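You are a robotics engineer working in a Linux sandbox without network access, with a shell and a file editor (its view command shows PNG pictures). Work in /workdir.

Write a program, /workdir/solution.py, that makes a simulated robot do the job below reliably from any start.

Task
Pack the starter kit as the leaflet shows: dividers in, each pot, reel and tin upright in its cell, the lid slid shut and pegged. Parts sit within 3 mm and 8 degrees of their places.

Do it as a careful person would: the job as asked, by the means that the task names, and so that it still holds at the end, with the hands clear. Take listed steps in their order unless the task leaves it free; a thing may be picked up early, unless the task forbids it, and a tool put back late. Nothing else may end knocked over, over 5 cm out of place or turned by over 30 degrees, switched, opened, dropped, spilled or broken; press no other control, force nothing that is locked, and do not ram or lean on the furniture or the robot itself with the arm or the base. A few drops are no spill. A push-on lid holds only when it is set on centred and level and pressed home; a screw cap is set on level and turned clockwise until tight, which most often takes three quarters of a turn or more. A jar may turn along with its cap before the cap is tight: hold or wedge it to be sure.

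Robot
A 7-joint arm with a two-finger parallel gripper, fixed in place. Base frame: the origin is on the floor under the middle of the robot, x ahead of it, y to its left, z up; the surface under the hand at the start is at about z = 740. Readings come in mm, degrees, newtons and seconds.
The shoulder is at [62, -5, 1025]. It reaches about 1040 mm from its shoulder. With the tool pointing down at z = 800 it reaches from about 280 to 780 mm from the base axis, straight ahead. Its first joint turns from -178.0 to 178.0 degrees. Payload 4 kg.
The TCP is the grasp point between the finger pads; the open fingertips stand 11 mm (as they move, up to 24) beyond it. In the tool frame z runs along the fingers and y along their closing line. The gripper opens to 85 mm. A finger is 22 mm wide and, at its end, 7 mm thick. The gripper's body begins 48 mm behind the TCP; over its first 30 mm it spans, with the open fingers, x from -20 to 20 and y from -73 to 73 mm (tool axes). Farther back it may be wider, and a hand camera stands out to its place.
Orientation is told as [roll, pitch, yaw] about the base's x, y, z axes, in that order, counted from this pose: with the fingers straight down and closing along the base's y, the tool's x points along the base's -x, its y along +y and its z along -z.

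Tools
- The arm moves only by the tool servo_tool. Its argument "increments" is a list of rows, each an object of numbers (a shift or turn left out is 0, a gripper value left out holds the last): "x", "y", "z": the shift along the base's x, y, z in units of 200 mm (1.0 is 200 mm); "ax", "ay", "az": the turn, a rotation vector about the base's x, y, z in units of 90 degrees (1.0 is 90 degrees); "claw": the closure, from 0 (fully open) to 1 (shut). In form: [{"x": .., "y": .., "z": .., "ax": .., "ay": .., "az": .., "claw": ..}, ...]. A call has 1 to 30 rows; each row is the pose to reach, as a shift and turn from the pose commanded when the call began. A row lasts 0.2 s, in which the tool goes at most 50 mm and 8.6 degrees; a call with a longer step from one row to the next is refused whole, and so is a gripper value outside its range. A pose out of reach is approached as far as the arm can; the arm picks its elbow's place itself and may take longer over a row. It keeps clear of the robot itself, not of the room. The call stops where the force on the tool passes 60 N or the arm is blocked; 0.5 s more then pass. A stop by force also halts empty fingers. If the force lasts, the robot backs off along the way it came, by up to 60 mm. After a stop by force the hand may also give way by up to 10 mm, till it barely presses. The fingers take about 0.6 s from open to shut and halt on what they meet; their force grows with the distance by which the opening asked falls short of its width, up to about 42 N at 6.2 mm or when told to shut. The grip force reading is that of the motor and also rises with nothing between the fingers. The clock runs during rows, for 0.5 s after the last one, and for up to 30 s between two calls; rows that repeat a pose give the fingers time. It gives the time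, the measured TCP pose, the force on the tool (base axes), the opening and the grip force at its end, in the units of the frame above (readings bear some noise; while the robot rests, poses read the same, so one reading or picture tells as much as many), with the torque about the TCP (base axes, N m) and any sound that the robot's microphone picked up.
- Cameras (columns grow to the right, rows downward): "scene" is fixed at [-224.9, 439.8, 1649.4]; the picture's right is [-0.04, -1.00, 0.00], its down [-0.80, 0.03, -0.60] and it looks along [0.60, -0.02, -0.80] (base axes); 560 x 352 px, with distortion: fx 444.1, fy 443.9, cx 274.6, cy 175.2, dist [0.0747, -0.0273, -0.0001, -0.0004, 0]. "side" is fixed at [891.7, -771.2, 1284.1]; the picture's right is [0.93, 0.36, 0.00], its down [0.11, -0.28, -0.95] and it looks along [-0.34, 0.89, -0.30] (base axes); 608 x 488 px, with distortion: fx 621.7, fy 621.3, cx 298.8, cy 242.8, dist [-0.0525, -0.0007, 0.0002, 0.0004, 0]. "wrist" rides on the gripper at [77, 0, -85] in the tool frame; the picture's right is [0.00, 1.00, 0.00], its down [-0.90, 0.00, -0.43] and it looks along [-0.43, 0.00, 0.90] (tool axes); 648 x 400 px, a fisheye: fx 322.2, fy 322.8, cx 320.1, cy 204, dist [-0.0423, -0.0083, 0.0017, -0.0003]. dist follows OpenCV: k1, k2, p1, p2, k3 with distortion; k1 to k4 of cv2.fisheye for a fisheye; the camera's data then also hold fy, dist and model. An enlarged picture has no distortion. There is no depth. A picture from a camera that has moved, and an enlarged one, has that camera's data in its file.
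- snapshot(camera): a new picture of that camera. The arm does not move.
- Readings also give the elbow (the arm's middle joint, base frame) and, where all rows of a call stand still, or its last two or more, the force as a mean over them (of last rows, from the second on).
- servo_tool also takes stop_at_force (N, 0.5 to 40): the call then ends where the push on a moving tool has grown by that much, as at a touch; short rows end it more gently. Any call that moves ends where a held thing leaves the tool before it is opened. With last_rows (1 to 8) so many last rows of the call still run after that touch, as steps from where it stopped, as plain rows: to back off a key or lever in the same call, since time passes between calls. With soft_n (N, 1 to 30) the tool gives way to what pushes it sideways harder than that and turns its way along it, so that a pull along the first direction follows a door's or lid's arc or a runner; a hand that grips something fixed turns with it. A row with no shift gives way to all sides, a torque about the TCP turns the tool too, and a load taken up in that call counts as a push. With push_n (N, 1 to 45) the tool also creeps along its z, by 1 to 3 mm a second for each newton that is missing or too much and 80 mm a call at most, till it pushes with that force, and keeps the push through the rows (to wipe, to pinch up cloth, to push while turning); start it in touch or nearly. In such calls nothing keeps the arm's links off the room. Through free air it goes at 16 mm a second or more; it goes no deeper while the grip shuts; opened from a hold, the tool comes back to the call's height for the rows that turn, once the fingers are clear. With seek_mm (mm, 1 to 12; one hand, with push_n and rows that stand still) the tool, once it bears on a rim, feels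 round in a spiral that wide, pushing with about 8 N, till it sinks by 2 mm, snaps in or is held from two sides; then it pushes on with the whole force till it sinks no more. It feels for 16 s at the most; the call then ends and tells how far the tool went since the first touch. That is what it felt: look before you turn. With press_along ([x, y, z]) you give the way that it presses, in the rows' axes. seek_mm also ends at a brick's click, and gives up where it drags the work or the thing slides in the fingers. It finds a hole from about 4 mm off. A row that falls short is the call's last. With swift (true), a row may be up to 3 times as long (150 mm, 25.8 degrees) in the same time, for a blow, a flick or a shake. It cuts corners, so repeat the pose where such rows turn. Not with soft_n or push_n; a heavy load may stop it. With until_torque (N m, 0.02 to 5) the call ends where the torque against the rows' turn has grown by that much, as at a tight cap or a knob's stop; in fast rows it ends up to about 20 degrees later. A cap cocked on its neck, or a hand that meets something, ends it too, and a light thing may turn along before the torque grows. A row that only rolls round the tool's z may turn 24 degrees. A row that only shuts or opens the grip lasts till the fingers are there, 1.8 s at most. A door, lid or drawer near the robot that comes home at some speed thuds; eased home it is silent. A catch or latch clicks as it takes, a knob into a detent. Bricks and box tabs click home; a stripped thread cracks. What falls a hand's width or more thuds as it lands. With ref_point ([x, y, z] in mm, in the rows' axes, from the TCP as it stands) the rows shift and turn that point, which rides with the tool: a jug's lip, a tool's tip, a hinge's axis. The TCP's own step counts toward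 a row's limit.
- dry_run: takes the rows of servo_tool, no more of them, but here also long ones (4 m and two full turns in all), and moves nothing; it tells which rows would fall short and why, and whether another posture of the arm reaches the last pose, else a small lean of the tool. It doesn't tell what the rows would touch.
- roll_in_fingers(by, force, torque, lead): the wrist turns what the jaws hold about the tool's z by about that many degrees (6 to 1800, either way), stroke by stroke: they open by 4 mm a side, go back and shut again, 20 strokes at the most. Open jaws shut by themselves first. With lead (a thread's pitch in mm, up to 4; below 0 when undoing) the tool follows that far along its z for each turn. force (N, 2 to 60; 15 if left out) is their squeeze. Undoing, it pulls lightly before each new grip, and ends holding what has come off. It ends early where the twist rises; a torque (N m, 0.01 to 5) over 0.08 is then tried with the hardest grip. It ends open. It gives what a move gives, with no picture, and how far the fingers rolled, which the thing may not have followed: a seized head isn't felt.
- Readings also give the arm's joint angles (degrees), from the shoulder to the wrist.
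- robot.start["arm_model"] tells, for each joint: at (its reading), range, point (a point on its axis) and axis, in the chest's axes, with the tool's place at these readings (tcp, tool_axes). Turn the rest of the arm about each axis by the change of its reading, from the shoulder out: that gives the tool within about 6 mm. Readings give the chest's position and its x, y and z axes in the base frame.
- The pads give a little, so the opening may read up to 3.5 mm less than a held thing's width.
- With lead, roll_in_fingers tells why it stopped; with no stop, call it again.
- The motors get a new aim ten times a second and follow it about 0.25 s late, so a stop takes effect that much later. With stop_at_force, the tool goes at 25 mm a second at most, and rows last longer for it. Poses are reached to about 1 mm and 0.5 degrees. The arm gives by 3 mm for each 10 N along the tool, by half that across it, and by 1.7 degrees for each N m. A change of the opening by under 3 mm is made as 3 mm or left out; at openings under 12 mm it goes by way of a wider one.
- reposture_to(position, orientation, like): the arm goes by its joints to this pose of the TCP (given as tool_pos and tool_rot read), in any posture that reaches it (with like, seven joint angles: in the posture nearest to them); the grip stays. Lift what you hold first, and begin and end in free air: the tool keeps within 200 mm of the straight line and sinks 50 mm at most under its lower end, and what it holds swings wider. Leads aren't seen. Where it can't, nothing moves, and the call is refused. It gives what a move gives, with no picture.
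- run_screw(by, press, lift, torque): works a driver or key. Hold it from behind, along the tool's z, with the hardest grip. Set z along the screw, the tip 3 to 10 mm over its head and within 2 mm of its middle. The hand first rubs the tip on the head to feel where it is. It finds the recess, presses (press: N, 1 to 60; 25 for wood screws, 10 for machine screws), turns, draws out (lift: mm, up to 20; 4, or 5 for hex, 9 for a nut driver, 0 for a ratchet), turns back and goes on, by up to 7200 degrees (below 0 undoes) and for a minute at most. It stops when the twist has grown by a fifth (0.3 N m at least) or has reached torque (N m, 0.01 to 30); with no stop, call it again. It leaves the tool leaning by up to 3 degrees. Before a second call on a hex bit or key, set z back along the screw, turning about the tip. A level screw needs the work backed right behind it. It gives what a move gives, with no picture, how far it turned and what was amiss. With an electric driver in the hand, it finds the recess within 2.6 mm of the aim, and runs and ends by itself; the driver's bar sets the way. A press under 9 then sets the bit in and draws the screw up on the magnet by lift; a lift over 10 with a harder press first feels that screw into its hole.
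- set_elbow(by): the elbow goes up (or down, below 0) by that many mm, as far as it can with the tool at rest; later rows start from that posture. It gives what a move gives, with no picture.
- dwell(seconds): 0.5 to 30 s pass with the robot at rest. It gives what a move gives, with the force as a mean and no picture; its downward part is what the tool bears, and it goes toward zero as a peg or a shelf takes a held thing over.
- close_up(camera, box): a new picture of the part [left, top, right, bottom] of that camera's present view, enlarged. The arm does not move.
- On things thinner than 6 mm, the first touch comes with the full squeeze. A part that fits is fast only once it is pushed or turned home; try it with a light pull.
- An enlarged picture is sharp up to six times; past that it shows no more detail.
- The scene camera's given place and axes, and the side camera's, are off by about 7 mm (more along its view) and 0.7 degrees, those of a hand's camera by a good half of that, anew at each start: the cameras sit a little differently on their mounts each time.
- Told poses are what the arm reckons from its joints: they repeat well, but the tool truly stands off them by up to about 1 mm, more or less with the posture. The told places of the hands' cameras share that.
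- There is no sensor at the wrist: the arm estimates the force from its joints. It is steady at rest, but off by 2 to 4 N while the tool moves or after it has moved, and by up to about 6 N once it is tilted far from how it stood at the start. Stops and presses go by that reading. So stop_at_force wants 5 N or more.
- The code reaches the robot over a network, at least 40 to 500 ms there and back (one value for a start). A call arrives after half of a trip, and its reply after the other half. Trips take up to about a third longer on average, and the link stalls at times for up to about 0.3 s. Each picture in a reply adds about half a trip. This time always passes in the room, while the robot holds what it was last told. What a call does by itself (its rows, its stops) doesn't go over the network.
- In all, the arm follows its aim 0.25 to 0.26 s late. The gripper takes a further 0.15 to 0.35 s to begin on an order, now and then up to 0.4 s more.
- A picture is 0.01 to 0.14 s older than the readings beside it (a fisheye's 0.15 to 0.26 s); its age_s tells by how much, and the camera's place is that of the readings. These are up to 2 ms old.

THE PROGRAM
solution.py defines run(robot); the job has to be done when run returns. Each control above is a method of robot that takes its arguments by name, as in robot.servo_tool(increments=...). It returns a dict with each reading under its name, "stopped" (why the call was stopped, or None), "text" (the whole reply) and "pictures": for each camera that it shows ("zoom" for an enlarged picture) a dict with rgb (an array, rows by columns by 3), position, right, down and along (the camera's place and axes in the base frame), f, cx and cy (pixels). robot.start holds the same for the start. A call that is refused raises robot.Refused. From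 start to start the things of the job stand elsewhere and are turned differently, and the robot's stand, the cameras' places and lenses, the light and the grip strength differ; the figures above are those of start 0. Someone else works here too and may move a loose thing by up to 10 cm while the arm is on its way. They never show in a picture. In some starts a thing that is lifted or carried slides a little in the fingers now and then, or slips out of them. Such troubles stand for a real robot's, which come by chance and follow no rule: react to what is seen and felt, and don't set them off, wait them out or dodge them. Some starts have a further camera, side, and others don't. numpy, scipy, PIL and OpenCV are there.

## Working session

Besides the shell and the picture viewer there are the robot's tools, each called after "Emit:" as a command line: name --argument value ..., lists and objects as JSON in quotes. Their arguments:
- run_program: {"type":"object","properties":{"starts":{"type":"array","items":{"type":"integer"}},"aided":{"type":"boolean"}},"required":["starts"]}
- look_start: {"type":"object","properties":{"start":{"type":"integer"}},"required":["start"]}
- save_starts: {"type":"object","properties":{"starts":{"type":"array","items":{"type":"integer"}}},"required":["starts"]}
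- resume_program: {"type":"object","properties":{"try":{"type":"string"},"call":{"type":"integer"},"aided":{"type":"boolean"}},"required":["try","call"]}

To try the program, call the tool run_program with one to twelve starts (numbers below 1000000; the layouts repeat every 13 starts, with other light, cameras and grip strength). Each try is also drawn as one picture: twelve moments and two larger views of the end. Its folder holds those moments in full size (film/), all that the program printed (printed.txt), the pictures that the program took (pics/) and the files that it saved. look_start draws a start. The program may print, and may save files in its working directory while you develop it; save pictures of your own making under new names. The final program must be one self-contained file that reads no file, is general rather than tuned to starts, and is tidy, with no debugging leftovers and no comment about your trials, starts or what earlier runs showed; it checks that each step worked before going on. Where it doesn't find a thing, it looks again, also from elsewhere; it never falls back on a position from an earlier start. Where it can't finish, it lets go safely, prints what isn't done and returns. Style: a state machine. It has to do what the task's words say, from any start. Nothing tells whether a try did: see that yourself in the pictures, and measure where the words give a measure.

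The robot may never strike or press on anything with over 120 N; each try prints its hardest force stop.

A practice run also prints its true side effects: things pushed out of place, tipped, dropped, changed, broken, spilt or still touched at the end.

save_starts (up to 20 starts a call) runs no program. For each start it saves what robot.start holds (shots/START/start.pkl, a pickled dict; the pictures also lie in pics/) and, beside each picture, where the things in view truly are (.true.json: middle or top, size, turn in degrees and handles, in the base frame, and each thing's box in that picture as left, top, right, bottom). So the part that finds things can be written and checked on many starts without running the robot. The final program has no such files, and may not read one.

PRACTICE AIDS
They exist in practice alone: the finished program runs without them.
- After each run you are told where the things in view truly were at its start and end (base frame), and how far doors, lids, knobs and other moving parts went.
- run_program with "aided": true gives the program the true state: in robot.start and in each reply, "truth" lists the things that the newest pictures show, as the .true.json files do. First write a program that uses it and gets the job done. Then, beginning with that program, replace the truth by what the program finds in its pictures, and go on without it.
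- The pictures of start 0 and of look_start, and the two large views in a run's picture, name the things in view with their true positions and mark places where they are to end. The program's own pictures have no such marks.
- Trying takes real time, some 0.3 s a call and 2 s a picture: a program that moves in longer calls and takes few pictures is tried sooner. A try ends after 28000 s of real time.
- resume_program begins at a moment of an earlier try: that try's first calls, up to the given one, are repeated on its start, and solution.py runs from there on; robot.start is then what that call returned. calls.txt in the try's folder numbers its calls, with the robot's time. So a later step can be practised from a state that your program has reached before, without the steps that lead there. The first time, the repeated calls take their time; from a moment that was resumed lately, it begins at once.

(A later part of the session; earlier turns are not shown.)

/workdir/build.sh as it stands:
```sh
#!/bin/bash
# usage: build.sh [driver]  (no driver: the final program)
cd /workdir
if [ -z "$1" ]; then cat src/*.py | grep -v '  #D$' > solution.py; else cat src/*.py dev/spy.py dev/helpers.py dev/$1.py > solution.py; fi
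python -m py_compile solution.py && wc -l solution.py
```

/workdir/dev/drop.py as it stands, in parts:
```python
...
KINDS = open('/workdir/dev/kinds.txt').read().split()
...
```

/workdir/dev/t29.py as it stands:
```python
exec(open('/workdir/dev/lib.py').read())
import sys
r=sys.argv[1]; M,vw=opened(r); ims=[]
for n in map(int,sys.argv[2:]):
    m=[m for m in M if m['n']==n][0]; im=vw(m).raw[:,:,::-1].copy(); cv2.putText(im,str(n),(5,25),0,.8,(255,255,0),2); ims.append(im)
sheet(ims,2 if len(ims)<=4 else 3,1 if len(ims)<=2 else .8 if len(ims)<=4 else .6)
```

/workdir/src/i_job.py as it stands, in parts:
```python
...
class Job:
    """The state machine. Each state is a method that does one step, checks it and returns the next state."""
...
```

Emit:
run_program --starts '[200,201,202]'

```text
start 200: the program ran to its end; ended at 746 s after 316 calls; force stops 0; side effects: none; picture: runs/030_start200/film.png
truly, at the start (base frame, mm): kit box middle [463.0, 376.0, 771.0], turned -44.0 degrees; long divider middle [655.0, 149.0, 759.0], turned -27.0 degrees; short divider middle [606.0, 52.0, 759.0], turned -27.0 degrees; short divider middle [623.0, 84.0, 759.0], turned -27.0 degrees; short divider middle [639.0, 116.0, 759.0], turned -27.0 degrees; red bead pot middle [354.0, 317.0, 760.0], turned 62.0 degrees; yellow bead pot middle [93.0, 534.0, 760.0], turned -5.0 degrees; green bead pot middle [162.0, 573.0, 760.0], turned 152.0 degrees; purple bead pot middle [527.0, 487.0, 760.0], turned -47.0 degrees; pink bead pot middle [227.0, 445.0, 760.0], turned 23.0 degrees; white thread reel middle [248.0, 537.0, 760.0], turned 37.0 degrees; blue thread reel middle [397.0, 638.0, 760.0], turned -27.0 degrees; clasp tin middle [490.0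, 556.0, 759.0], turned -12.0 degrees; sliding lid middle [799.0, 229.0, 752.0], turned -44.0 degrees; locking peg middle [583.0, 482.0, 756.0], turned -159.0 degrees; divider rack middle [631.0, 100.0, 746.0], turned -27.0 degrees
truly, at the end (base frame, mm): kit box middle [465.0, 377.0, 771.0], turned -45.0 degrees; long divider middle [460.0, 382.0, 762.0], turned -45.0 degrees; short divider middle [498.0, 344.0, 762.0], turned 45.0 degrees; short divider middle [460.0, 382.0, 762.0], turned 45.0 degrees; short divider middle [421.0, 419.0, 762.0], turned 45.0 degrees; red bead pot middle [422.0, 456.0, 768.0], turned -44.0 degrees; yellow bead pot middle [461.0, 420.0, 768.0], turned -44.0 degrees; green bead pot middle [498.0, 382.0, 768.0], turned 127.0 degrees; purple bead pot middle [536.0, 344.0, 768.0], turned -106.0 degrees; pink bead pot middle [383.0, 420.0, 768.0], turned -65.0 degrees; white thread reel middle [422.0, 382.0, 768.0], turned 18.0 degrees; blue thread reel middle [460.0, 344.0, 768.0], turned 118.0 degrees; clasp tin middle [498.0, 307.0, 767.0], turned 153.0 degrees; sliding lid middle [466.0, 376.0, 804.0], turned -45.0 degrees; locking peg middle [543.0, 300.0, 796.0], turned -81.0 degrees; peg block middle [445.0, 219.0, 751.0], turned -45.0 degrees
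Trouble: the fingers did not close on the blue reel.
The kit is packed, shut and pegged.

start 201: the program ran to its end; ended at 837 s after 380 calls; force stops 0; side effects: none; picture: runs/030_start201/film.png
truly, at the start (base frame, mm): kit box middle [462.0, 365.0, 771.0], turned 129.0 degrees; long divider middle [653.0, 177.0, 759.0], turned -42.0 degrees; short divider middle [580.0, 97.0, 759.0], turned -42.0 degrees; short divider middle [604.0, 123.0, 759.0], turned -42.0 degrees; short divider middle [628.0, 150.0, 759.0], turned -42.0 degrees; red bead pot middle [283.0, 652.0, 760.0], turned -124.0 degrees; yellow bead pot middle [345.0, 606.0, 760.0], turned 116.0 degrees; green bead pot middle [240.0, 421.0, 760.0], turned 21.0 degrees; purple bead pot middle [247.0, 548.0, 760.0], turned 87.0 degrees; pink bead pot middle [596.0, 389.0, 760.0], turned 63.0 degrees; white thread reel middle [166.0, 659.0, 760.0], turned 31.0 degrees; blue thread reel middle [307.0, 326.0, 760.0], turned 159.0 degrees; clasp tin middle [195.0, 489.0, 759.0], turned 86.0 degrees; sliding lid middle [770.0, 227.0, 752.0], turned -50.0 degrees; locking peg middle [397.0, 528.0, 756.0], turned 80.0 degrees; peg block middle [410.0, 255.0, 751.0], turned -45.0 degrees
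truly, at the end (base frame, mm): kit box middle [466.0, 368.0, 771.0], turned 130.0 degrees; long divider middle [470.0, 363.0, 762.0], turned -50.0 degrees; short divider middle [435.0, 404.0, 762.0], turned 40.0 degrees; short divider middle [470.0, 363.0, 762.0], turned 40.0 degrees; short divider middle [504.0, 322.0, 762.0], turned -140.0 degrees; red bead pot middle [502.0, 284.0, 768.0], turned -141.0 degrees; yellow bead pot middle [467.0, 326.0, 768.0], turned 92.0 degrees; green bead pot middle [433.0, 368.0, 768.0], turned -88.0 degrees; purple bead pot middle [397.0, 409.0, 768.0], turned 22.0 degrees; pink bead pot middle [543.0, 319.0, 768.0], turned 179.0 degrees; white thread reel middle [509.0, 361.0, 768.0], turned -10.0 degrees; blue thread reel middle [474.0, 402.0, 768.0], turned 133.0 degrees; clasp tin middle [439.0, 442.0, 767.0], turned 39.0 degrees; sliding lid middle [465.0, 370.0, 804.0], turned 130.0 degrees; locking peg middle [395.0, 454.0, 796.0], turned 28.0 degrees; peg block middle [410.0, 255.0, 751.0], turned -45.0 degrees
Trouble: the green pot slipped out of the fingers.
Trouble: the fingers did not close on the lid.
Trouble: the lid slipped out of the fingers.
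The kit is packed, shut and pegged.

start 202: the program ran to its end; ended at 635 s after 308 calls; force stops 0; side effects: none; picture: runs/030_start202/film.png
truly, at the start (base frame, mm): kit box middle [416.0, 370.0, 771.0], turned -45.0 degrees; long divider middle [632.0, 110.0, 759.0], turned -47.0 degrees; short divider middle [553.0, 37.0, 759.0], turned -47.0 degrees; short divider middle [579.0, 61.0, 759.0], turned -47.0 degrees; short divider middle [605.0, 86.0, 759.0], turned -47.0 degrees; red bead pot middle [284.0, 310.0, 760.0], turned 7.0 degrees; yellow bead pot middle [117.0, 648.0, 760.0], turned 10.0 degrees; green bead pot middle [160.0, 592.0, 760.0], turned -143.0 degrees; purple bead pot middle [266.0, 747.0, 760.0], turned -42.0 degrees; pink bead pot middle [327.0, 527.0, 760.0], turned -132.0 degrees; white thread reel middle [256.0, 493.0, 760.0], turned -98.0 degrees; blue thread reel middle [437.0, 518.0, 760.0], turned -11.0 degrees; clasp tin middle [207.0, 383.0, 759.0], turned -115.0 degrees; sliding lid middle [854.0, 237.0, 752.0], turned 98.0 degrees; locking peg middle [502.0, 175.0, 756.0], turned 75.0 degrees; peg block middle [375.0, 219.0, 751.0], turned -45.0 degrees
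truly, at the end (base frame, mm): kit box middle [418.0, 373.0, 771.0], turned -46.0 degrees; long divider middle [413.0, 378.0, 762.0], turned -46.0 degrees; short divider middle [451.0, 338.0, 762.0], turned 44.0 degrees; short divider middle [413.0, 377.0, 762.0], turned 44.0 degrees; short divider middle [375.0, 416.0, 762.0], turned -136.0 degrees; red bead pot middle [376.0, 455.0, 768.0], turned -129.0 degrees; yellow bead pot middle [414.0, 416.0, 768.0], turned -29.0 degrees; green bead pot middle [451.0, 377.0, 768.0], turned 159.0 degrees; purple bead pot middle [489.0, 338.0, 768.0], turned -118.0 degrees; pink bead pot middle [338.0, 417.0, 768.0], turned -164.0 degrees; white thread reel middle [375.0, 379.0, 768.0], turned -169.0 degrees; blue thread reel middle [413.0, 340.0, 768.0], turned -48.0 degrees; clasp tin middle [450.0, 302.0, 767.0], turned 34.0 degrees; sliding lid middle [419.0, 371.0, 804.0], turned -46.0 degrees; locking peg middle [495.0, 294.0, 796.0], turned -3.0 degrees; peg block middle [375.0, 219.0, 751.0], turned -45.0 degrees
Trouble: the green pot was not where it had been seen.
The kit is packed, shut and pegged.
```

```bash
cd /workdir && ls runs/030_start200/film | head -20 | tr '\n' ' '; echo "long:0.5 short" > dev/kinds.txt; cat >> dev/drop.py <<'E'
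UNTIL = {'long': 4, 'short': 4}
_choose = Job.choose
def choose(self):
    n = max(UNTIL.get(k.split(':')[0], 99) for k in KINDS)
    if sum(p.packed for p in self.scene.parts) >= n: return None
    return _choose(self)
Job.choose = choose
E
./build.sh drop
```

```text
00_0s.png 01_26s.png 02_62s.png 03_92s.png 04_122s.png 05_177s.png 06_224s.png 07_313s.png 08_396s.png 09_497s.png 10_687s.png 11_746s.png 2488 solution.py
```

Emit:
run_program --starts '[301,302,303,304,305,306]' --aided true

```text
start 301: the program ran to its end; ended at 409 s after 208 calls; force stops 0; side effects: none; picture: runs/031_start301/film.png
truly, at the start (base frame, mm): kit box middle [504.0, 472.0, 771.0], turned -52.0 degrees; long divider middle [711.0, 220.0, 759.0], turned -48.0 degrees; short divider middle [630.0, 148.0, 759.0], turned -48.0 degrees; short divider middle [657.0, 172.0, 759.0], turned -48.0 degrees; short divider middle [684.0, 196.0, 759.0], turned -48.0 degrees; red bead pot middle [446.0, 715.0, 760.0], turned 54.0 degrees; yellow bead pot middle [299.0, 469.0, 760.0], turned -113.0 degrees; green bead pot middle [512.0, 682.0, 760.0], turned 170.0 degrees; purple bead pot middle [369.0, 406.0, 760.0], turned 104.0 degrees; pink bead pot middle [206.0, 655.0, 760.0], turned -150.0 degrees; white thread reel middle [253.0, 577.0, 760.0], turned 140.0 degrees; blue thread reel middle [311.0, 758.0, 760.0], turned -70.0 degrees; clasp tin middle [314.0, 607.0, 759.0], turned 30.0 degrees; sliding lid middle [799.0, 337.0, 752.0], turned 137.0 degrees; locking peg middle [568.0, 328.0, 756.0], turned -136.0 degrees; peg block middle [481.0, 325.0, 751.0], turned -45.0 degrees
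truly, at the end (base frame, mm): kit box middle [503.0, 472.0, 771.0], turned -52.0 degrees; long divider middle [499.0, 477.0, 762.0], turned -52.0 degrees; short divider middle [628.0, 148.0, 759.0], turned -49.0 degrees; short divider middle [313.0, 605.0, 780.0], turned 140.0 degrees; short divider middle [664.0, 272.0, 742.0], turned -140.0 degrees; red bead pot middle [446.0, 715.0, 760.0], turned 54.0 degrees; yellow bead pot middle [299.0, 469.0, 760.0], turned -113.0 degrees; green bead pot middle [512.0, 682.0, 760.0], turned 170.0 degrees; purple bead pot middle [369.0, 406.0, 760.0], turned 104.0 degrees; pink bead pot middle [206.0, 655.0, 760.0], turned -150.0 degrees; white thread reel middle [163.0, 575.0, 760.0], turned 148.0 degrees; blue thread reel middle [311.0, 758.0, 760.0], turned -70.0 degrees; clasp tin middle [314.0, 607.0, 759.0], turned 30.0 degrees; sliding lid middle [799.0, 337.0, 752.0], turned 137.0 degrees; locking peg middle [568.0, 328.0, 756.0], turned -136.0 degrees; peg block middle [481.0, 325.0, 751.0], turned -45.0 degrees
packed 1 troubles 3

start 302: the program ran to its end; ended at 845 s after 333 calls; force stops 0; side effects: none; picture: runs/031_start302/film.png
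truly, at the start (base frame, mm): kit box middle [437.0, 300.0, 771.0], turned 135.0 degrees; long divider middle [586.0, 110.0, 759.0], turned -73.0 degrees; short divider middle [482.0, 79.0, 759.0], turned -73.0 degrees; short divider middle [517.0, 89.0, 759.0], turned -73.0 degrees; short divider middle [551.0, 100.0, 759.0], turned -73.0 degrees; red bead pot middle [142.0, 395.0, 760.0], turned -45.0 degrees; yellow bead pot middle [598.0, 385.0, 760.0], turned 55.0 degrees; green bead pot middle [97.0, 622.0, 760.0], turned 61.0 degrees; purple bead pot middle [264.0, 490.0, 760.0], turned -39.0 degrees; pink bead pot middle [223.0, 401.0, 760.0], turned 128.0 degrees; white thread reel middle [290.0, 554.0, 760.0], turned -20.0 degrees; blue thread reel middle [455.0, 520.0, 760.0], turned 49.0 degrees; clasp tin middle [257.0, 325.0, 759.0], turned 48.0 degrees; sliding lid middle [784.0, 154.0, 752.0], turned 125.0 degrees; locking peg middle [646.0, 325.0, 756.0], turned -54.0 degrees; peg block middle [410.0, 184.0, 751.0], turned -45.0 degrees
truly, at the end (base frame, mm): kit box middle [436.0, 300.0, 771.0], turned 135.0 degrees; long divider middle [441.0, 296.0, 762.0], turned -45.0 degrees; short divider middle [482.0, 79.0, 759.0], turned -73.0 degrees; short divider middle [517.0, 89.0, 759.0], turned -73.0 degrees; short divider middle [450.0, 226.0, 808.0], turned -139.0 degrees; red bead pot middle [142.0, 395.0, 760.0], turned -45.0 degrees; yellow bead pot middle [598.0, 385.0, 760.0], turned 55.0 degrees; green bead pot middle [97.0, 622.0, 760.0], turned 61.0 degrees; purple bead pot middle [264.0, 490.0, 760.0], turned -39.0 degrees; pink bead pot middle [223.0, 401.0, 760.0], turned 128.0 degrees; white thread reel middle [290.0, 554.0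, 760.0], turned -20.0 degrees; blue thread reel middle [455.0, 520.0, 760.0], turned 49.0 degrees; clasp tin middle [257.0, 325.0, 759.0], turned 48.0 degrees; sliding lid middle [784.0, 154.0, 752.0], turned 125.0 degrees; locking peg middle [646.0, 325.0, 756.0], turned -54.0 degrees; peg block middle [410.0, 184.0, 751.0], turned -45.0 degrees
packed 1 troubles 10

start 303: the program ran to its end; ended at 419 s after 186 calls; force stops 0; side effects: none; picture: runs/031_start303/film.png
truly, at the start (base frame, mm): kit box middle [503.0, 519.0, 771.0], turned -51.0 degrees; long divider middle [617.0, 284.0, 759.0], turned -54.0 degrees; short divider middle [530.0, 220.0, 759.0], turned -54.0 degrees; short divider middle [559.0, 242.0, 759.0], turned -54.0 degrees; short divider middle [588.0, 263.0, 759.0], turned -54.0 degrees; red bead pot middle [277.0, 612.0, 760.0], turned 44.0 degrees; yellow bead pot middle [449.0, 400.0, 760.0], turned 140.0 degrees; green bead pot middle [163.0, 616.0, 760.0], turned -176.0 degrees; purple bead pot middle [247.0, 850.0, 760.0], turned -100.0 degrees; pink bead pot middle [312.0, 659.0, 760.0], turned 148.0 degrees; white thread reel middle [246.0, 745.0, 760.0], turned -119.0 degrees; blue thread reel middle [400.0, 714.0, 760.0], turned 97.0 degrees; clasp tin middle [318.0, 395.0, 759.0], turned 166.0 degrees; sliding lid middle [720.0, 351.0, 752.0], turned 138.0 degrees; locking peg middle [269.0, 514.0, 756.0], turned -16.0 degrees; peg block middle [375.0, 361.0, 751.0], turned -45.0 degrees
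truly, at the end (base frame, mm): kit box middle [432.0, 526.0, 771.0], turned -31.0 degrees; long divider middle [427.0, 530.0, 762.0], turned -31.0 degrees; short divider middle [473.0, 502.0, 762.0], turned 59.0 degrees; short divider middle [427.0, 530.0, 762.0], turned -121.0 degrees; short divider middle [380.0, 557.0, 762.0], turned -121.0 degrees; red bead pot middle [277.0, 612.0, 760.0], turned 44.0 degrees; yellow bead pot middle [449.0, 400.0, 760.0], turned 140.0 degrees; green bead pot middle [163.0, 616.0, 760.0], turned -176.0 degrees; purple bead pot middle [247.0, 850.0, 760.0], turned -100.0 degrees; pink bead pot middle [312.0, 659.0, 760.0], turned 148.0 degrees; white thread reel middle [246.0, 745.0, 760.0], turned -119.0 degrees; blue thread reel middle [400.0, 714.0, 760.0], turned 97.0 degrees; clasp tin middle [318.0, 395.0, 759.0], turned 166.0 degrees; sliding lid middle [720.0, 351.0, 752.0], turned 138.0 degrees; locking peg middle [269.0, 514.0, 756.0], turned -16.0 degrees; peg block middle [374.0, 360.0, 751.0], turned -44.0 degrees
packed 4 troubles 1

start 304: the program ran to its end; ended at 1066 s after 415 calls; force stops 0; side effects: kb cross3 on the floor; picture: runs/031_start304/film.png
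truly, at the start (base frame, mm): kit box middle [463.0, 376.0, 771.0], turned -44.0 degrees; long divider middle [655.0, 149.0, 759.0], turned -27.0 degrees; short divider middle [606.0, 52.0, 759.0], turned -27.0 degrees; short divider middle [623.0, 84.0, 759.0], turned -27.0 degrees; short divider middle [639.0, 116.0, 759.0], turned -27.0 degrees; red bead pot middle [354.0, 317.0, 760.0], turned 62.0 degrees; yellow bead pot middle [93.0, 534.0, 760.0], turned -5.0 degrees; green bead pot middle [162.0, 573.0, 760.0], turned 152.0 degrees; purple bead pot middle [527.0, 487.0, 760.0], turned -47.0 degrees; pink bead pot middle [227.0, 445.0, 760.0], turned 23.0 degrees; white thread reel middle [248.0, 537.0, 760.0], turned 37.0 degrees; blue thread reel middle [397.0, 638.0, 760.0], turned -27.0 degrees; clasp tin middle [490.0, 556.0, 759.0], turned -12.0 degrees; sliding lid middle [799.0, 229.0, 752.0], turned -44.0 degrees; locking peg middle [583.0, 482.0, 756.0], turned -159.0 degrees; divider rack middle [631.0, 100.0, 746.0], turned -27.0 degrees
truly, at the end (base frame, mm): kit box middle [472.0, 369.0, 771.0], turned -45.0 degrees; long divider middle [467.0, 373.0, 762.0], turned -45.0 degrees; short divider middle [467.0, 373.0, 762.0], turned 45.0 degrees; short divider middle [429.0, 412.0, 762.0], turned 45.0 degrees; short divider middle [178.0, -220.0, 14.0], turned -140.0 degrees; red bead pot middle [354.0, 317.0, 760.0], turned 62.0 degrees; yellow bead pot middle [93.0, 534.0, 760.0], turned -5.0 degrees; green bead pot middle [162.0, 573.0, 760.0], turned 152.0 degrees; purple bead pot middle [527.0, 487.0, 760.0], turned -47.0 degrees; pink bead pot middle [227.0, 445.0, 760.0], turned 23.0 degrees; white thread reel middle [248.0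, 537.0, 760.0], turned 37.0 degrees; blue thread reel middle [397.0, 638.0, 760.0], turned -27.0 degrees; clasp tin middle [490.0, 556.0, 759.0], turned -12.0 degrees; sliding lid middle [799.0, 229.0, 752.0], turned -44.0 degrees; locking peg middle [583.0, 482.0, 756.0], turned -159.0 degrees; peg block middle [445.0, 219.0, 751.0], turned -45.0 degrees
packed 3 troubles 11

start 305: the program ran to its end; ended at 582 s after 242 calls; force stops 0; side effects: none; picture: runs/031_start305/film.png
truly, at the start (base frame, mm): kit box middle [462.0, 365.0, 771.0], turned 129.0 degrees; long divider middle [653.0, 177.0, 759.0], turned -42.0 degrees; short divider middle [580.0, 97.0, 759.0], turned -42.0 degrees; short divider middle [604.0, 123.0, 759.0], turned -42.0 degrees; short divider middle [628.0, 150.0, 759.0], turned -42.0 degrees; red bead pot middle [283.0, 652.0, 760.0], turned -124.0 degrees; yellow bead pot middle [345.0, 606.0, 760.0], turned 116.0 degrees; green bead pot middle [240.0, 421.0, 760.0], turned 21.0 degrees; purple bead pot middle [247.0, 548.0, 760.0], turned 87.0 degrees; pink bead pot middle [596.0, 389.0, 760.0], turned 63.0 degrees; white thread reel middle [166.0, 659.0, 760.0], turned 31.0 degrees; blue thread reel middle [307.0, 326.0, 760.0], turned 159.0 degrees; clasp tin middle [195.0, 489.0, 759.0], turned 86.0 degrees; sliding lid middle [770.0, 227.0, 752.0], turned -50.0 degrees; locking peg middle [397.0, 528.0, 756.0], turned 80.0 degrees; peg block middle [410.0, 255.0, 751.0], turned -45.0 degrees
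truly, at the end (base frame, mm): kit box middle [462.0, 365.0, 771.0], turned 129.0 degrees; long divider middle [466.0, 360.0, 762.0], turned -51.0 degrees; short divider middle [578.0, 103.0, 759.0], turned -44.0 degrees; short divider middle [606.0, 124.0, 759.0], turned -44.0 degrees; short divider middle [346.0, 607.0, 782.0], turned -40.0 degrees; red bead pot middle [283.0, 652.0, 760.0], turned -124.0 degrees; yellow bead pot middle [345.0, 606.0, 760.0], turned 116.0 degrees; green bead pot middle [240.0, 421.0, 760.0], turned 21.0 degrees; purple bead pot middle [247.0, 548.0, 760.0], turned 87.0 degrees; pink bead pot middle [596.0, 389.0, 760.0], turned 63.0 degrees; white thread reel middle [166.0, 659.0, 760.0], turned 31.0 degrees; blue thread reel middle [307.0, 326.0, 760.0], turned 159.0 degrees; clasp tin middle [195.0, 489.0, 759.0], turned 86.0 degrees; sliding lid middle [770.0, 227.0, 752.0], turned -50.0 degrees; locking peg middle [397.0, 528.0, 756.0], turned 80.0 degrees; starter kit leaflet middle [643.0, 634.0, 873.0], turned -39.0 degrees
packed 1 troubles 3

start 306: the program ran to its end; ended at 860 s after 418 calls; force stops 0; side effects: none; picture: runs/031_start306/film.png
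truly, at the start (base frame, mm): kit box middle [416.0, 370.0, 771.0], turned -45.0 degrees; long divider middle [632.0, 110.0, 759.0], turned -47.0 degrees; short divider middle [553.0, 37.0, 759.0], turned -47.0 degrees; short divider middle [579.0, 61.0, 759.0], turned -47.0 degrees; short divider middle [605.0, 86.0, 759.0], turned -47.0 degrees; red bead pot middle [284.0, 310.0, 760.0], turned 7.0 degrees; yellow bead pot middle [117.0, 648.0, 760.0], turned 10.0 degrees; green bead pot middle [160.0, 592.0, 760.0], turned -143.0 degrees; purple bead pot middle [266.0, 747.0, 760.0], turned -42.0 degrees; pink bead pot middle [327.0, 527.0, 760.0], turned -132.0 degrees; white thread reel middle [256.0, 493.0, 760.0], turned -98.0 degrees; blue thread reel middle [437.0, 518.0, 760.0], turned -11.0 degrees; clasp tin middle [207.0, 383.0, 759.0], turned -115.0 degrees; sliding lid middle [854.0, 237.0, 752.0], turned 98.0 degrees; locking peg middle [502.0, 175.0, 756.0], turned 75.0 degrees; peg block middle [375.0, 219.0, 751.0], turned -45.0 degrees
truly, at the end (base frame, mm): kit box middle [417.0, 371.0, 771.0], turned -46.0 degrees; long divider middle [413.0, 376.0, 762.0], turned -46.0 degrees; short divider middle [495.0, 149.0, 742.0], turned 3.0 degrees; short divider middle [413.0, 376.0, 762.0], turned 44.0 degrees; short divider middle [375.0, 414.0, 762.0], turned -135.0 degrees; red bead pot middle [284.0, 310.0, 760.0], turned 7.0 degrees; yellow bead pot middle [117.0, 648.0, 760.0], turned 10.0 degrees; green bead pot middle [160.0, 592.0, 760.0], turned -143.0 degrees; purple bead pot middle [266.0, 747.0, 760.0], turned -42.0 degrees; pink bead pot middle [327.0, 527.0, 760.0], turned -132.0 degrees; white thread reel middle [256.0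, 493.0, 760.0], turned -98.0 degrees; blue thread reel middle [437.0, 518.0, 760.0], turned -11.0 degrees; clasp tin middle [207.0, 383.0, 759.0], turned -115.0 degrees; sliding lid middle [854.0, 237.0, 752.0], turned 98.0 degrees; locking peg middle [502.0, 177.0, 756.0], turned 74.0 degrees; divider rack middle [592.0, 73.0, 746.0], turned -47.0 degrees
packed 3 troubles 10
```

```bash
cd /workdir && cat > lg.sh <<'E'
#!/bin/bash
for f in "$@"; do echo "--- $f"; grep "Trouble\|Traceback\|Error\|reach \|short \[\|examined\|\] lift\|\] aside\|DROPPED\|\] drag\|Not done${MORE}" $f/log.txt | cut -c1-${W:-150}; done
E
chmod +x lg.sh; MORE='\|result' ./lg.sh runs/031_*
```

```text
--- runs/031_start301
[52 107s] result long divider at [ 0.1 -0. ] yaw 0 tilt 0 z [748.0, 776.0]
[59 118s] Trouble: no room or reach to reach into the box.
[60 120s] aside [651.6 281.  740. ] [0.0, 0.0, 1.0] lean 0
[88 179s] Trouble: no room or reach to reach into the box.
[89 181s] aside [606.5 259.6 740. ] [0.0, 0.0, 1.0] lean 0
[90 186s] short [1.  1.5 7.3] [ 0.4 -0.7 -0.3] [24.7 55.1 -1.2 64.6  1.  59.6 -5.9] (np.float64(625.3523697241699), 60.016006997502124, np.float64(-4.
[92 191s] short [1.2 1.4 7.1] [ 0.  -0.3  0.2] [25.3 55.5  0.1 63.8  0.1 60.6 -4.9] (np.float64(625.3523697241699), 60.016006997502124, np.float64(-4.
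[92 191s] Trouble: the arm fell short of its goal.
[93 193s] aside [606.5 259.6 740. ] [0.0, 0.0, 1.0] lean 0
[94 196s] short [1.  1.7 5.6] [ 0.3 -0.6  0.2] [25.1 55.3 -0.2 64.5  0.2 59.6 -4.9] (np.float64(625.3523697241699), 60.016006997502124, np.float64(-4.
[128 266s] examined [606.5 259.6 760. ] merit 1.64 at [601.  276.6 742. ] tilt 90  | err [-1.  -0.4  0. ] true tilt 90
[130 272s] lift 19.3 lean 0 28.0 42 [ 0.  21.9 14. ] [0.0, -1.0, -0.0]
[135 284s] aside [321.4 615.6 782. ] [0.0, 1.0, 0.0] lean 0
[142 300s] lift 20.5 lean 0 28.0 42 [-35.   21.9  14. ] [0.0, -1.0, -0.0]
[147 308s] aside [321.4 615.6 782. ] [0.0, 1.0, 0.0] lean 0
[153 318s] lift 20.5 lean 0 28.0 42 [-35.   21.9  14. ] [0.0, -1.0, -0.0]
[158 327s] aside [321.4 615.6 782. ] [0.0, 1.0, 0.0] lean 0
[164 338s] lift 20.5 lean 0 28.0 42 [-35.   21.9  14. ] [0.0, -1.0, -0.0]
[169 346s] aside [321.4 615.6 782. ] [0.0, 1.0, 0.0] lean 0
[175 357s] lift 20.5 lean 0 28.0 42 [-35.   21.9  14. ] [0.0, -1.0, -0.0]
[180 365s] aside [321.4 615.6 782. ] [0.0, 1.0, 0.0] lean 0
[186 375s] lift 20.5 lean 0 28.0 42 [-35.   21.9  14. ] [0.0, -1.0, -0.0]
[191 383s] aside [321.4 615.6 782. ] [0.0, 1.0, 0.0] lean 0
[197 394s] lift 20.5 lean 0 28.0 42 [-35.   21.9  14. ] [0.0, -1.0, -0.0]
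[205 409s] Not done: short divider, short divider, short divider, purple pot, green pot, yellow pot, red pot, clasp tin, blue reel, white reel, pink p
--- runs/031_start302
[50 114s] result long divider at [ 0.1 -0.7] yaw 0 tilt 0 z [748.0, 776.0]
[60 134s] DROPPED short divider [450.5 227.3 856.4]
[60 134s] Trouble: the short divider slipped out of the fingers.
[90 206s] examined [440.1 216.7 760. ] merit 0.86 at [467.1 245.8 750. ] tilt 90 box | err [ 27.1  28.8 -67. ] true tilt 0
[90 206s] Trouble: no room or reach to take the short divider.
[120 283s] examined [467.1 245.8 760. ] merit 0.66 at [459.9 216.2 750. ] tilt 90 box | err [ 19.9  -0.8 -67. ] true tilt 0
[120 283s] Trouble: no room or reach to take the short divider.
[149 362s] examined [459.9 216.2 760. ] merit 0.75 at [419.  225.4 760.5] tilt 8  | err [-21.    8.4 -56.5] true tilt 0
[149 362s] lift 6.6 lean 27 4 16.0 [47.2 -0.  35.6] [-0.5, 0.0, -0.9]
[153 377s] Trouble: the fingers did not close on the short divider.
[181 445s] examined [419.  225.4 760. ] merit 0.80 at [466.7 244.7 750. ] tilt 90 box | err [ 16.7  18.7 -58. ] true tilt 52
[181 445s] Trouble: no room or reach to take the short divider.
[211 524s] examined [466.7 244.7 760. ] merit 0.90 at [505.9 231.  750. ] tilt 90 box | err [ 55.9   5.  -58. ] true tilt 52
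[211 524s] Trouble: no room or reach to take the short divider.
[240 601s] examined [505.9 231.  760. ] merit 0.85 at [503.3 232.9 750. ] tilt 90 box | err [ 53.3   6.9 -58. ] true tilt 52
[240 601s] Trouble: no room or reach to take the short divider.
[269 679s] examined [503.3 232.9 760. ] merit 0.78 at [503.9 233.1 747.9] tilt 90 box | err [ 53.9   7.1 -60.1] true tilt 52
[269 679s] Trouble: no room or reach to take the short divider.
[299 757s] examined [503.9 233.1 760. ] merit 0.80 at [503.5 232.7 750. ] tilt 90 box | err [ 53.5   6.7 -58. ] true tilt 52
[299 757s] Trouble: no room or reach to take the short divider.
[329 837s] examined [503.5 232.7 760. ] merit 0.75 at [503.  233.7 750. ] tilt 90 box | err [ 53.    7.7 -58. ] true tilt 52
[329 837s] Trouble: no room or reach to take the short divider.
[330 845s] Not done: short divider, short divider, short divider, purple pot, green pot, yellow pot, red pot, clasp tin, blue reel, white reel, pink p
--- runs/031_start303
[61 130s] result long divider at [ 0.7 -0. ] yaw 0 tilt 0 z [748.0, 776.0]
[80 171s] result short divider at [-0.  -0.2] yaw 0 tilt 0 z [748.0, 776.0]
[91 194s] DROPPED short divider [436.9 459.6 856.6]
[91 194s] Trouble: the short divider slipped out of the fingers.
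[122 264s] examined [425.8 449.1 760. ] merit 1.36 at [407.  417.1 770.2] tilt 91  | err [-1.   0.1 -0.8] true tilt 90
[122 264s] lift 26.6 lean 4 28.0 42 [-23.1 -18.7  14. ] [-0.5, 0.9, 0.0]
[126 280s] aside [167.  630.3 782. ] [0.0, -1.0, 0.0] lean 30
[132 296s] lift 20.5 lean 73 4 30.0 [47.2  0.  35.6] [-0.5, 0.0, -0.9]
[138 312s] aside [175.3 542.8 740. ] [0.0, 0.0, 1.0] lean 30
[164 373s] result short divider at [0.1 0.8] yaw 0 tilt 0 z [748.0, 776.0]
[184 419s] result short divider at [0.  0.8] yaw 0 tilt 0 z [748.0, 776.0]
--- runs/031_start304
[43 97s] DROPPED long divider [655.2 148.8 857.4]
[43 97s] Trouble: the long divider slipped out of the fingers.
[71 164s] examined [655.6 148.6 760. ] merit 1.47 at [650.4 142.6 754.8] tilt 90  | err [ 0.4 -0.4 -0.2] true tilt 90
[73 172s] lift 22.2 lean 0 28.0 42 [-60.   21.9  14. ] [0.0, -1.0, -0.0]
[78 185s] aside [240.  452.1 782. ] [0.0, 1.0, 0.0] lean 0
[86 206s] lift 19.3 lean 70 4 30.0 [-60.    0.   33.9] [0.0, 0.0, -1.0]
[92 222s] aside [300.5 555.1 740. ] [0.0, 0.0, 1.0] lean 0
[116 282s] result long divider at [0.8 0.1] yaw 0 tilt 0 z [748.0, 776.0]
[135 330s] result short divider at [-0.3 -0.5] yaw 1 tilt 0 z [748.0, 776.0]
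[154 375s] result short divider at [0.8 0. ] yaw 0 tilt 0 z [748.0, 776.0]
[165 400s] examined [608.2  51.6 760. ] merit 1.22 at [639.3 116.8 758.8] tilt 0  | err [ 0.3 -0.2 -0.2] true tilt 0
[174 424s] DROPPED short divider [520.  276.  856.8]
[174 424s] Trouble: the short divider slipped out of the fingers.
[177 431s] Trouble: stopped on the way: stopped in row 12: the held thing left the tool; the commanded pose is now the measured one.
[205 499s] examined [507.7 268.4 760. ] merit 0.71 at [515.2 318.2 763.4] tilt 90 box | err [ 59.2 -65.8   1.4] true tilt 0
[205 499s] Trouble: no room or reach to take the short divider.
[233 576s] examined [515.2 318.2 760. ] merit 0.81 at [520.4 372.8 750. ] tilt 90 box | err [ 64.4 -11.2 -12. ] true tilt 0
[233 576s] Trouble: no room or reach to take the short divider.
[262 653s] examined [520.4 372.8 760. ] merit 0.87 at [521.  319.2 750. ] tilt 90 box | err [ 65.  -64.8 -12. ] true tilt 0
[262 653s] Trouble: no room or reach to take the short divider.
[291 732s] examined [521.  319.2 760. ] merit 0.81 at [467.2 373.1 745. ] tilt 97 box | err [ 11.2 -10.9 -17. ] true tilt 0
[291 732s] Trouble: no room or reach to take the short divider.
[321 810s] examined [467.2 373.1 760. ] merit 0.90 at [445.3 448.7 750. ] tilt 90 box | err [ 27.3  26.7 -12. ] true tilt 0
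[321 810s] Trouble: no room or reach to take the short divider.
[351 891s] examined [445.3 448.7 760. ] merit 0.67 at [522.3 372.4 744.8] tilt 96 box | err [ 66.3 -11.6 -17.2] true tilt 0
[351 891s] Trouble: no room or reach to take the short divider.
[381 968s] examined [522.3 372.4 760. ] merit 0.86 at [520.8 319.6 750. ] tilt 90 box | err [ 64.8 -64.4 -12. ] true tilt 0
[381 968s] Trouble: no room or reach to take the short divider.
[410 1047s] examined [520.8 319.6 760. ] merit 0.78 at [468.8 371.8 750. ] tilt 90 box | err [ 12.8 -12.2 -12. ] true tilt 0
[410 1047s] lift 26.9 lean 0 28.0 42 [17.  21.9 14. ] [0.0, -1.0, -0.0]
[414 1063s] Trouble: the fingers did not close on the short divider.
[415 1066s] Not done: short divider, purple pot, green pot, yellow pot, red pot, clasp tin, blue reel, white reel, pink pot, lid, peg.
--- runs/031_start305
[51 114s] result long divider at [0.1 0.1] yaw 0 tilt 0 z [748.0, 776.0]
[61 132s] DROPPED short divider [596.3 185.4 856.7]
[61 132s] Trouble: the short divider slipped out of the fingers.
[90 202s] examined [604.3 171.8 760. ] merit 1.31 at [588.8 165.9 752.2] tilt 107  | err [ 0.8 -0.1  0.2] true tilt 112
[90 202s] drag [-3.3  4.   0. ] [588.8 165.9 755.2]
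[105 243s] examined [588.8 165.9 760. ] merit 1.24 at [587.6 167.  749.7] tilt 112  | err [-0.4 -1.  -2.3] true tilt 112
[105 243s] lift 37.7 lean 34 28.0 34 [ 23.1 -18.7  14. ] [0.5, 0.9, -0.0]
[109 260s] Trouble: the fingers did not close on the short divider.
[139 332s] examined [587.6 167.  760. ] merit 1.35 at [589.4 168.5 749.5] tilt 113  | err [-0.6 -1.5 -2.5] true tilt 112
[139 332s] lift 37.9 lean 35 28.0 34 [-23.1  18.7  14. ] [-0.5, -0.9, -0.0]
[143 349s] Trouble: the fingers did not close on the short divider.
[172 420s] examined [589.4 168.5 760. ] merit 1.30 at [589.2 168.5 749.4] tilt 113  | err [ 0.2 -1.5 -2.6] true tilt 113
[172 420s] drag [-5.2  0.5  0. ] [589.2 168.5 752.4]
[188 461s] examined [589.2 168.5 760. ] merit 1.41 at [590.1 168.2 751.2] tilt 113  | err [ 0.1 -0.8 -0.8] true tilt 112
[188 461s] lift 36.0 lean 33 28.0 42 [-23.1  18.7  14. ] [-0.5, -0.9, -0.0]
[192 478s] aside [355.5 616.5 782. ] [0.0, 1.0, 0.0] lean 30
[199 496s] lift 20.6 lean 0 28.0 42 [35.  21.9 14. ] [0.0, -1.0, -0.0]
[204 507s] aside [355.5 616.5 782. ] [0.0, 1.0, 0.0] lean 0
[210 518s] lift 20.5 lean 0 28.0 42 [35.  21.9 14. ] [0.0, -1.0, -0.0]
[215 528s] aside [355.5 616.5 782. ] [0.0, 1.0, 0.0] lean 0
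[221 540s] lift 20.5 lean 0 28.0 42 [35.  21.9 14. ] [0.0, -1.0, -0.0]
[226 549s] aside [355.5 616.5 782. ] [0.0, 1.0, 0.0] lean 0
[232 561s] lift 20.5 lean 0 28.0 42 [35.  21.9 14. ] [0.0, -1.0, -0.0]
[237 571s] aside [355.5 616.5 782. ] [0.0, 1.0, 0.0] lean 0
[242 582s] Not done: short divider, short divider, short divider, purple pot, green pot, yellow pot, red pot, clasp tin, blue reel, white reel, pink p
--- runs/031_start306
[50 98s] result long divider at [0.1 0.7] yaw 0 tilt 0 z [748.0, 776.0]
[69 138s] result short divider at [-0.3 -0.1] yaw 1 tilt 0 z [748.0, 776.0]
[89 179s] result short divider at [0.1 0.6] yaw 0 tilt 0 z [748.0, 776.0]
[99 196s] DROPPED short divider [513.8 180.6 856.8]
[99 196s] Trouble: the short divider slipped out of the fingers.
[127 251s] examined [498.7 181.1 760. ] merit 1.65 at [495.6 148.5 742. ] tilt 90  | err [ 0.6 -0.5  0. ] true tilt 90
[129 257s] lift 20.2 lean 0 28.0 42 [ 0.  21.9 14. ] [0.0, -1.0, -0.0]
[133 265s] Trouble: met something on the way to the short divider.
[163 325s] examined [495.7 147.9 760. ] merit 1.56 at [495.7 148.1 742. ] tilt 90  | err [ 0.7 -0.9  0. ] true tilt 90
[166 332s] lift 20.1 lean 0 28.0 42 [ 0.  21.9 14. ] [0.0, -1.0, -0.0]
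[169 339s] Trouble: met something on the way to the short divider.
[199 400s] examined [495.2 148.  760. ] merit 1.62 at [495.5 148.7 742. ] tilt 90  | err [ 0.5 -0.3  0. ] true tilt 90
[201 405s] lift 20.1 lean 0 28.0 42 [  0.  -21.9  14. ] [0.0, 1.0, -0.0]
[204 412s] Trouble: met something on the way to the short divider.
[235 476s] examined [495.5 148.2 760. ] merit 1.62 at [495.5 148.8 742. ] tilt 90  | err [ 0.5 -0.2  0. ] true tilt 90
[237 482s] lift 20.1 lean 0 28.0 42 [ 0.  21.9 14. ] [0.0, -1.0, -0.0]
[241 490s] Trouble: met something on the way to the short divider.
[271 549s] examined [495.3 148.  760. ] merit 1.59 at [495.4 148.4 742. ] tilt 90  | err [ 0.4 -0.6  0. ] true tilt 90
[274 556s] lift 20.1 lean 0 28.0 42 [ 0.  21.9 14. ] [0.0, -1.0, -0.0]
[277 563s] Trouble: met something on the way to the short divider.
[307 624s] examined [495.6 148.  760. ] merit 1.62 at [495.3 148.9 742. ] tilt 90  | err [ 0.3 -0.1  0. ] true tilt 90
[309 630s] lift 20.1 lean 0 28.0 42 [  0.  -21.9  14. ] [0.0, 1.0, -0.0]
[312 637s] Trouble: met something on the way to the short divider.
[344 701s] examined [495.6 148.  760. ] merit 1.61 at [495.4 148.2 742. ] tilt 90  | err [ 0.4 -0.8  0. ] true tilt 90
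[346 707s] lift 20.1 lean 0 28.0 42 [  0.  -21.9  14. ] [0.0, 1.0, -0.0]
[349 714s] Trouble: met something on the way to the short divider.
[377 770s] examined [495.4 148.3 760. ] merit 1.60 at [495.3 148.7 742. ] tilt 90  | err [ 0.3 -0.3  0. ] true tilt 90
[379 777s] lift 20.1 lean 0 28.0 42 [  0.  -21.9  14. ] [0.0, 1.0, -0.0]
[382 783s] Trouble: met something on the way to the short divider.
[412 844s] examined [495.5 147.9 760. ] merit 1.50 at [495.5 148.3 742. ] tilt 90  | err [ 0.5 -0.7  0. ] true tilt 90
[414 850s] lift 20.1 lean 0 28.0 42 [  0.  -21.9  14. ] [0.0, 1.0, -0.0]
[417 857s] Trouble: met something on the way to the short divider.
[418 860s] Not done: short divider, purple pot, green pot, yellow pot, red pot, clasp tin, blue reel, white reel, pink pot, lid, peg.
```

```bash
cd /workdir && sed -n '/\[52 107s\] result/,/\[96 /p' runs/031_start301/log.txt | cut -c1-170 | head -50; python dev/t29.py runs/031_start302 84 86 88 90; cat src/f_scene.py
```

```text
[52 107s] result long divider at [ 0.1 -0. ] yaw 0 tilt 0 z [748.0, 776.0]
[52 107s] == choose long divider
[52 107s] == pick_divider short divider
[55 112s] measure short divider 0.76 [-1.   0.6  0. ] err [-0.1 -1.3  0. ] 0.4
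[58 117s] take short divider 4.1 [-0.  -0.4 -0.2]
[59 118s] == insert_divider short divider
[59 118s] Trouble: no room or reach to reach into the box.
[59 118s] == recover short divider
[60 120s] == put_aside short divider
[60 120s] aside [651.6 281.  740. ] [0.0, 0.0, 1.0] lean 0
[64 130s] == choose short divider
[64 130s] == survey short divider
[78 153s] reposture refused [ 66.1   7.8 -35.9  93.9   7.1  58.1  -6.3]  for u in s.truth]]; s.known = s.truth; s.last = r; s.n += 1
    return self._answer()
           ~~~~~~~~~~~~^^
Refused: it found no way there; nothing moved

[80 154s] leaflet 0.99 [644.9 652.4 740. ] -46.092095764284934
[80 154s] found box [0.9, 0.33] 0.96 err [-0.7 -0.5  0. ] 0.4
[80 154s] found purple [2.02]
[80 154s] found green [2.15, 0.34]
[80 154s] found yellow [2.22, 0.67, 0.46]
[80 154s] found red [2.17]
[80 154s] found blue [2.15, 0.64, 0.56]
[80 154s] found pink [2.13]
[80 154s] found white [1.64, 2.56, 0.49]
[80 154s] hole [0.6700000166893005, 0.20000000298023224]
[80 154s] found rack [0.95, 0.68] 0.79 err [-0.9 -0.2  0. ] 0.1
[80 154s] found lid [0.89, 0.4, 0.4] [1.13, 0.69, 0.35, 0.34, 0.3, 0.31] 0.73 err [-0.3 -1.2  0. ] -0.4 [-0.40700438699298047]
[80 154s] found block 0.90 err [-1.1 -0.1  0. ] -87.0
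[80 154s] found peg [1.19, 0.39, 0.02, 0.0, -0.04, -0.08] [array([ -0.6,  -0.6, -16. ])]
[80 154s] == choose short divider
[80 154s] == look_into_rack short divider
[82 168s] rack 0.83 short divider [-0.08, -0.08, 0.97, 0.97]
[82 168s] rack 0.83 short divider [-0.08, -0.08, 0.97]
[82 168s] rack 0.83 short divider [-0.08, -0.08]
[82 168s] == choose short divider
[82 168s] == make_room short divider
[82 168s] == choose short divider
[82 168s] == pick_divider short divider
[84 174s] measure short divider 0.90 [-1.   0.1  0. ] err [-0.6  0.6  0. ] 0.3
[87 178s] take short divider 4.1 [-0.1 -0.1  0.2]
[88 179s] == insert_divider short divider
[88 179s] Trouble: no room or reach to reach into the box.
[88 179s] == recover short divider
[89 181s] == put_aside short divider
[89 181s] aside [606.5 259.6 740. ] [0.0, 0.0, 1.0] lean 0


# ---------------------------------------------------------------- what is known of the table

RACK = Solid((-40, -70, 0), (40, 70, 13))
PEG_BLOCK = Solid((-20, -20, 0), (20, 20, 22))
LEAFLET = [Solid((-213, -2, -3), (213, 297, 2), Pose(R=turn(63 * X))), Solid((-213, 0, 0), (213, 200, 5))]


def hand_balls(opening):
    """The hand as rows of a point in the tool frame and a radius."""
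    tip, half = tip_length(opening), opening / 2
    finger = [(x, half + y, tip - z, 0) for x in (-11, 0, 11) for y in (0, 7.5) for z in (12, 24, 37)]
    finger += [(x, half + y, tip, 0) for x in np.linspace(-11, 11, 7) for y in (0, 3.75, 7.5)]
    finger += [(x, half + 13, tip - z, 0) for x in (-7.3, 0, 7.3) for z in (6, 16, 26, 37)]
    finger += [(x, y, z, 13) for x in (-7, 7) for y, z in
               ((half + 10, tip - 50), (half / 2 + 36, tip / 2 - 52), (half / 4 + 50, -62))]
    body = [(0, 0, -z, 41) for z in (88, 120)] + [(0, 0, -z, 48) for z in (160, 200, 250, 310)]
    body += [(89, y, -95, 25) for y in (-12, 12)] + [(66, y, -150, 27) for y in (-22, 22)]
    body += [(-41, y, -z, 20) for y in (-12, 12) for z in (90, 110)]
    return np.vstack([finger, np.array(finger) * [1, -1, 1, 1], body])


def bulk_balls(bulk, pose=Pose()):
    points = pose(np.vstack([body.points() for body in bulk]))
    return np.c_[points, np.zeros(len(points))]


def footprint(bulk, pose=Pose()):
    """Points on the table's level under the bodies."""
    points = pose(np.vstack([body.points(10) for body in bulk])) * [1, 1, 0]
    return np.unique(np.round(points / 2), axis=0) * 2


def clearance(poses, balls, bodies):
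    """For each pose, the least gap between the balls and the bodies (or the table, for all but points)."""
    points = np.array([pose(balls[:, :3]) for pose in poses])
    gaps = np.where(balls[:, 3] > 0, points[..., 2] - TABLE, np.inf)
    for body in bodies:
        gaps = np.minimum(gaps, body.distance(points))
    return (gaps - balls[:, 3]).min(1)


def bodies_of(parts):
    return [body.placed(part.pose) for part in parts if part.pose is not None for body in part.shape.bulk]


class Scene:
    """Where the things were last seen."""

    def __init__(self):
        self.parts = kit_parts()
        self.dividers, self.pots, (self.lid, self.peg) = self.parts[:4], self.parts[4:-2], self.parts[-2:]
        self.box = self.rack = self.peg_block = self.leaflet = self.table = None
        self.reserved = []

    def move_box(self, pose):
        for part in self.parts:
            if part.packed:
                part.pose = pose @ self.box.inv() @ part.pose
        self.box = pose

    def things(self, but=()):
        """The bodies of all known things but the given parts; Box stands for the box with what is packed."""
        fixtures = [([RACK], self.rack), ([PEG_BLOCK], self.peg_block), (LEAFLET, self.leaflet),
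                    (Box.solids, None if Box in but else self.box)]
        return ([body.placed(pose) for bodies, pose in fixtures if pose is not None for body in bodies]
                + bodies_of(part for part in self.parts if part not in but and not (part.packed and Box in but)))

    def obstacles(self, but=()):
        return self.things(but) + ([] if self.table is None else [self.table])

    def walls(self):
        return [solid.placed(self.box) for solid in Box.solids]

    def in_box(self, point):
        return bool((np.abs(self.box.inv()(point)[:2]) < Box.OUTSIDE.high[:2]).all())

    def ground(self, point):
        """The height of what a thing would rest on there."""
        return TABLE + self.in_box(point) * (Box.LEDGE + 4 if self.lid.packed else Box.FLOOR)

    def divided(self):
        return all(divider.packed for divider in self.dividers)

    def loose_pots(self):
        return [pot for pot in self.pots if pot.pose is not None and not self.in_box(pot.centre)]

    def gap(self, points, but=()):
        """For points on the table: how far it is to the nearest thing."""
        bodies = self.obstacles(but) + self.reserved + ([] if Box in but else [Box.OUTSIDE.placed(self.box)])
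        return np.min([body.distance(points + 3 * Z) for body in bodies], 0)

    def room(self, points, but=()):
        """For points on the table: how far it is to the nearest thing, to clutter or to the table's edge."""
        return np.minimum(self.gap(points, but), self.table.margin(points))Traceback (most recent call last):
  File "/workdir/dev/t29.py", line 5, in <module>
    m=[m for m in M if m['n']==n][0]; im=vw(m).raw[:,:,::-1].copy(); cv2.putText(im,str(n),(5,25),0,.8,(255,255,0),2); ims.append(im)
      ~~~~~~~~~~~~~~~~~~~~~~~~~~~^^^
IndexError: list index out of range
```

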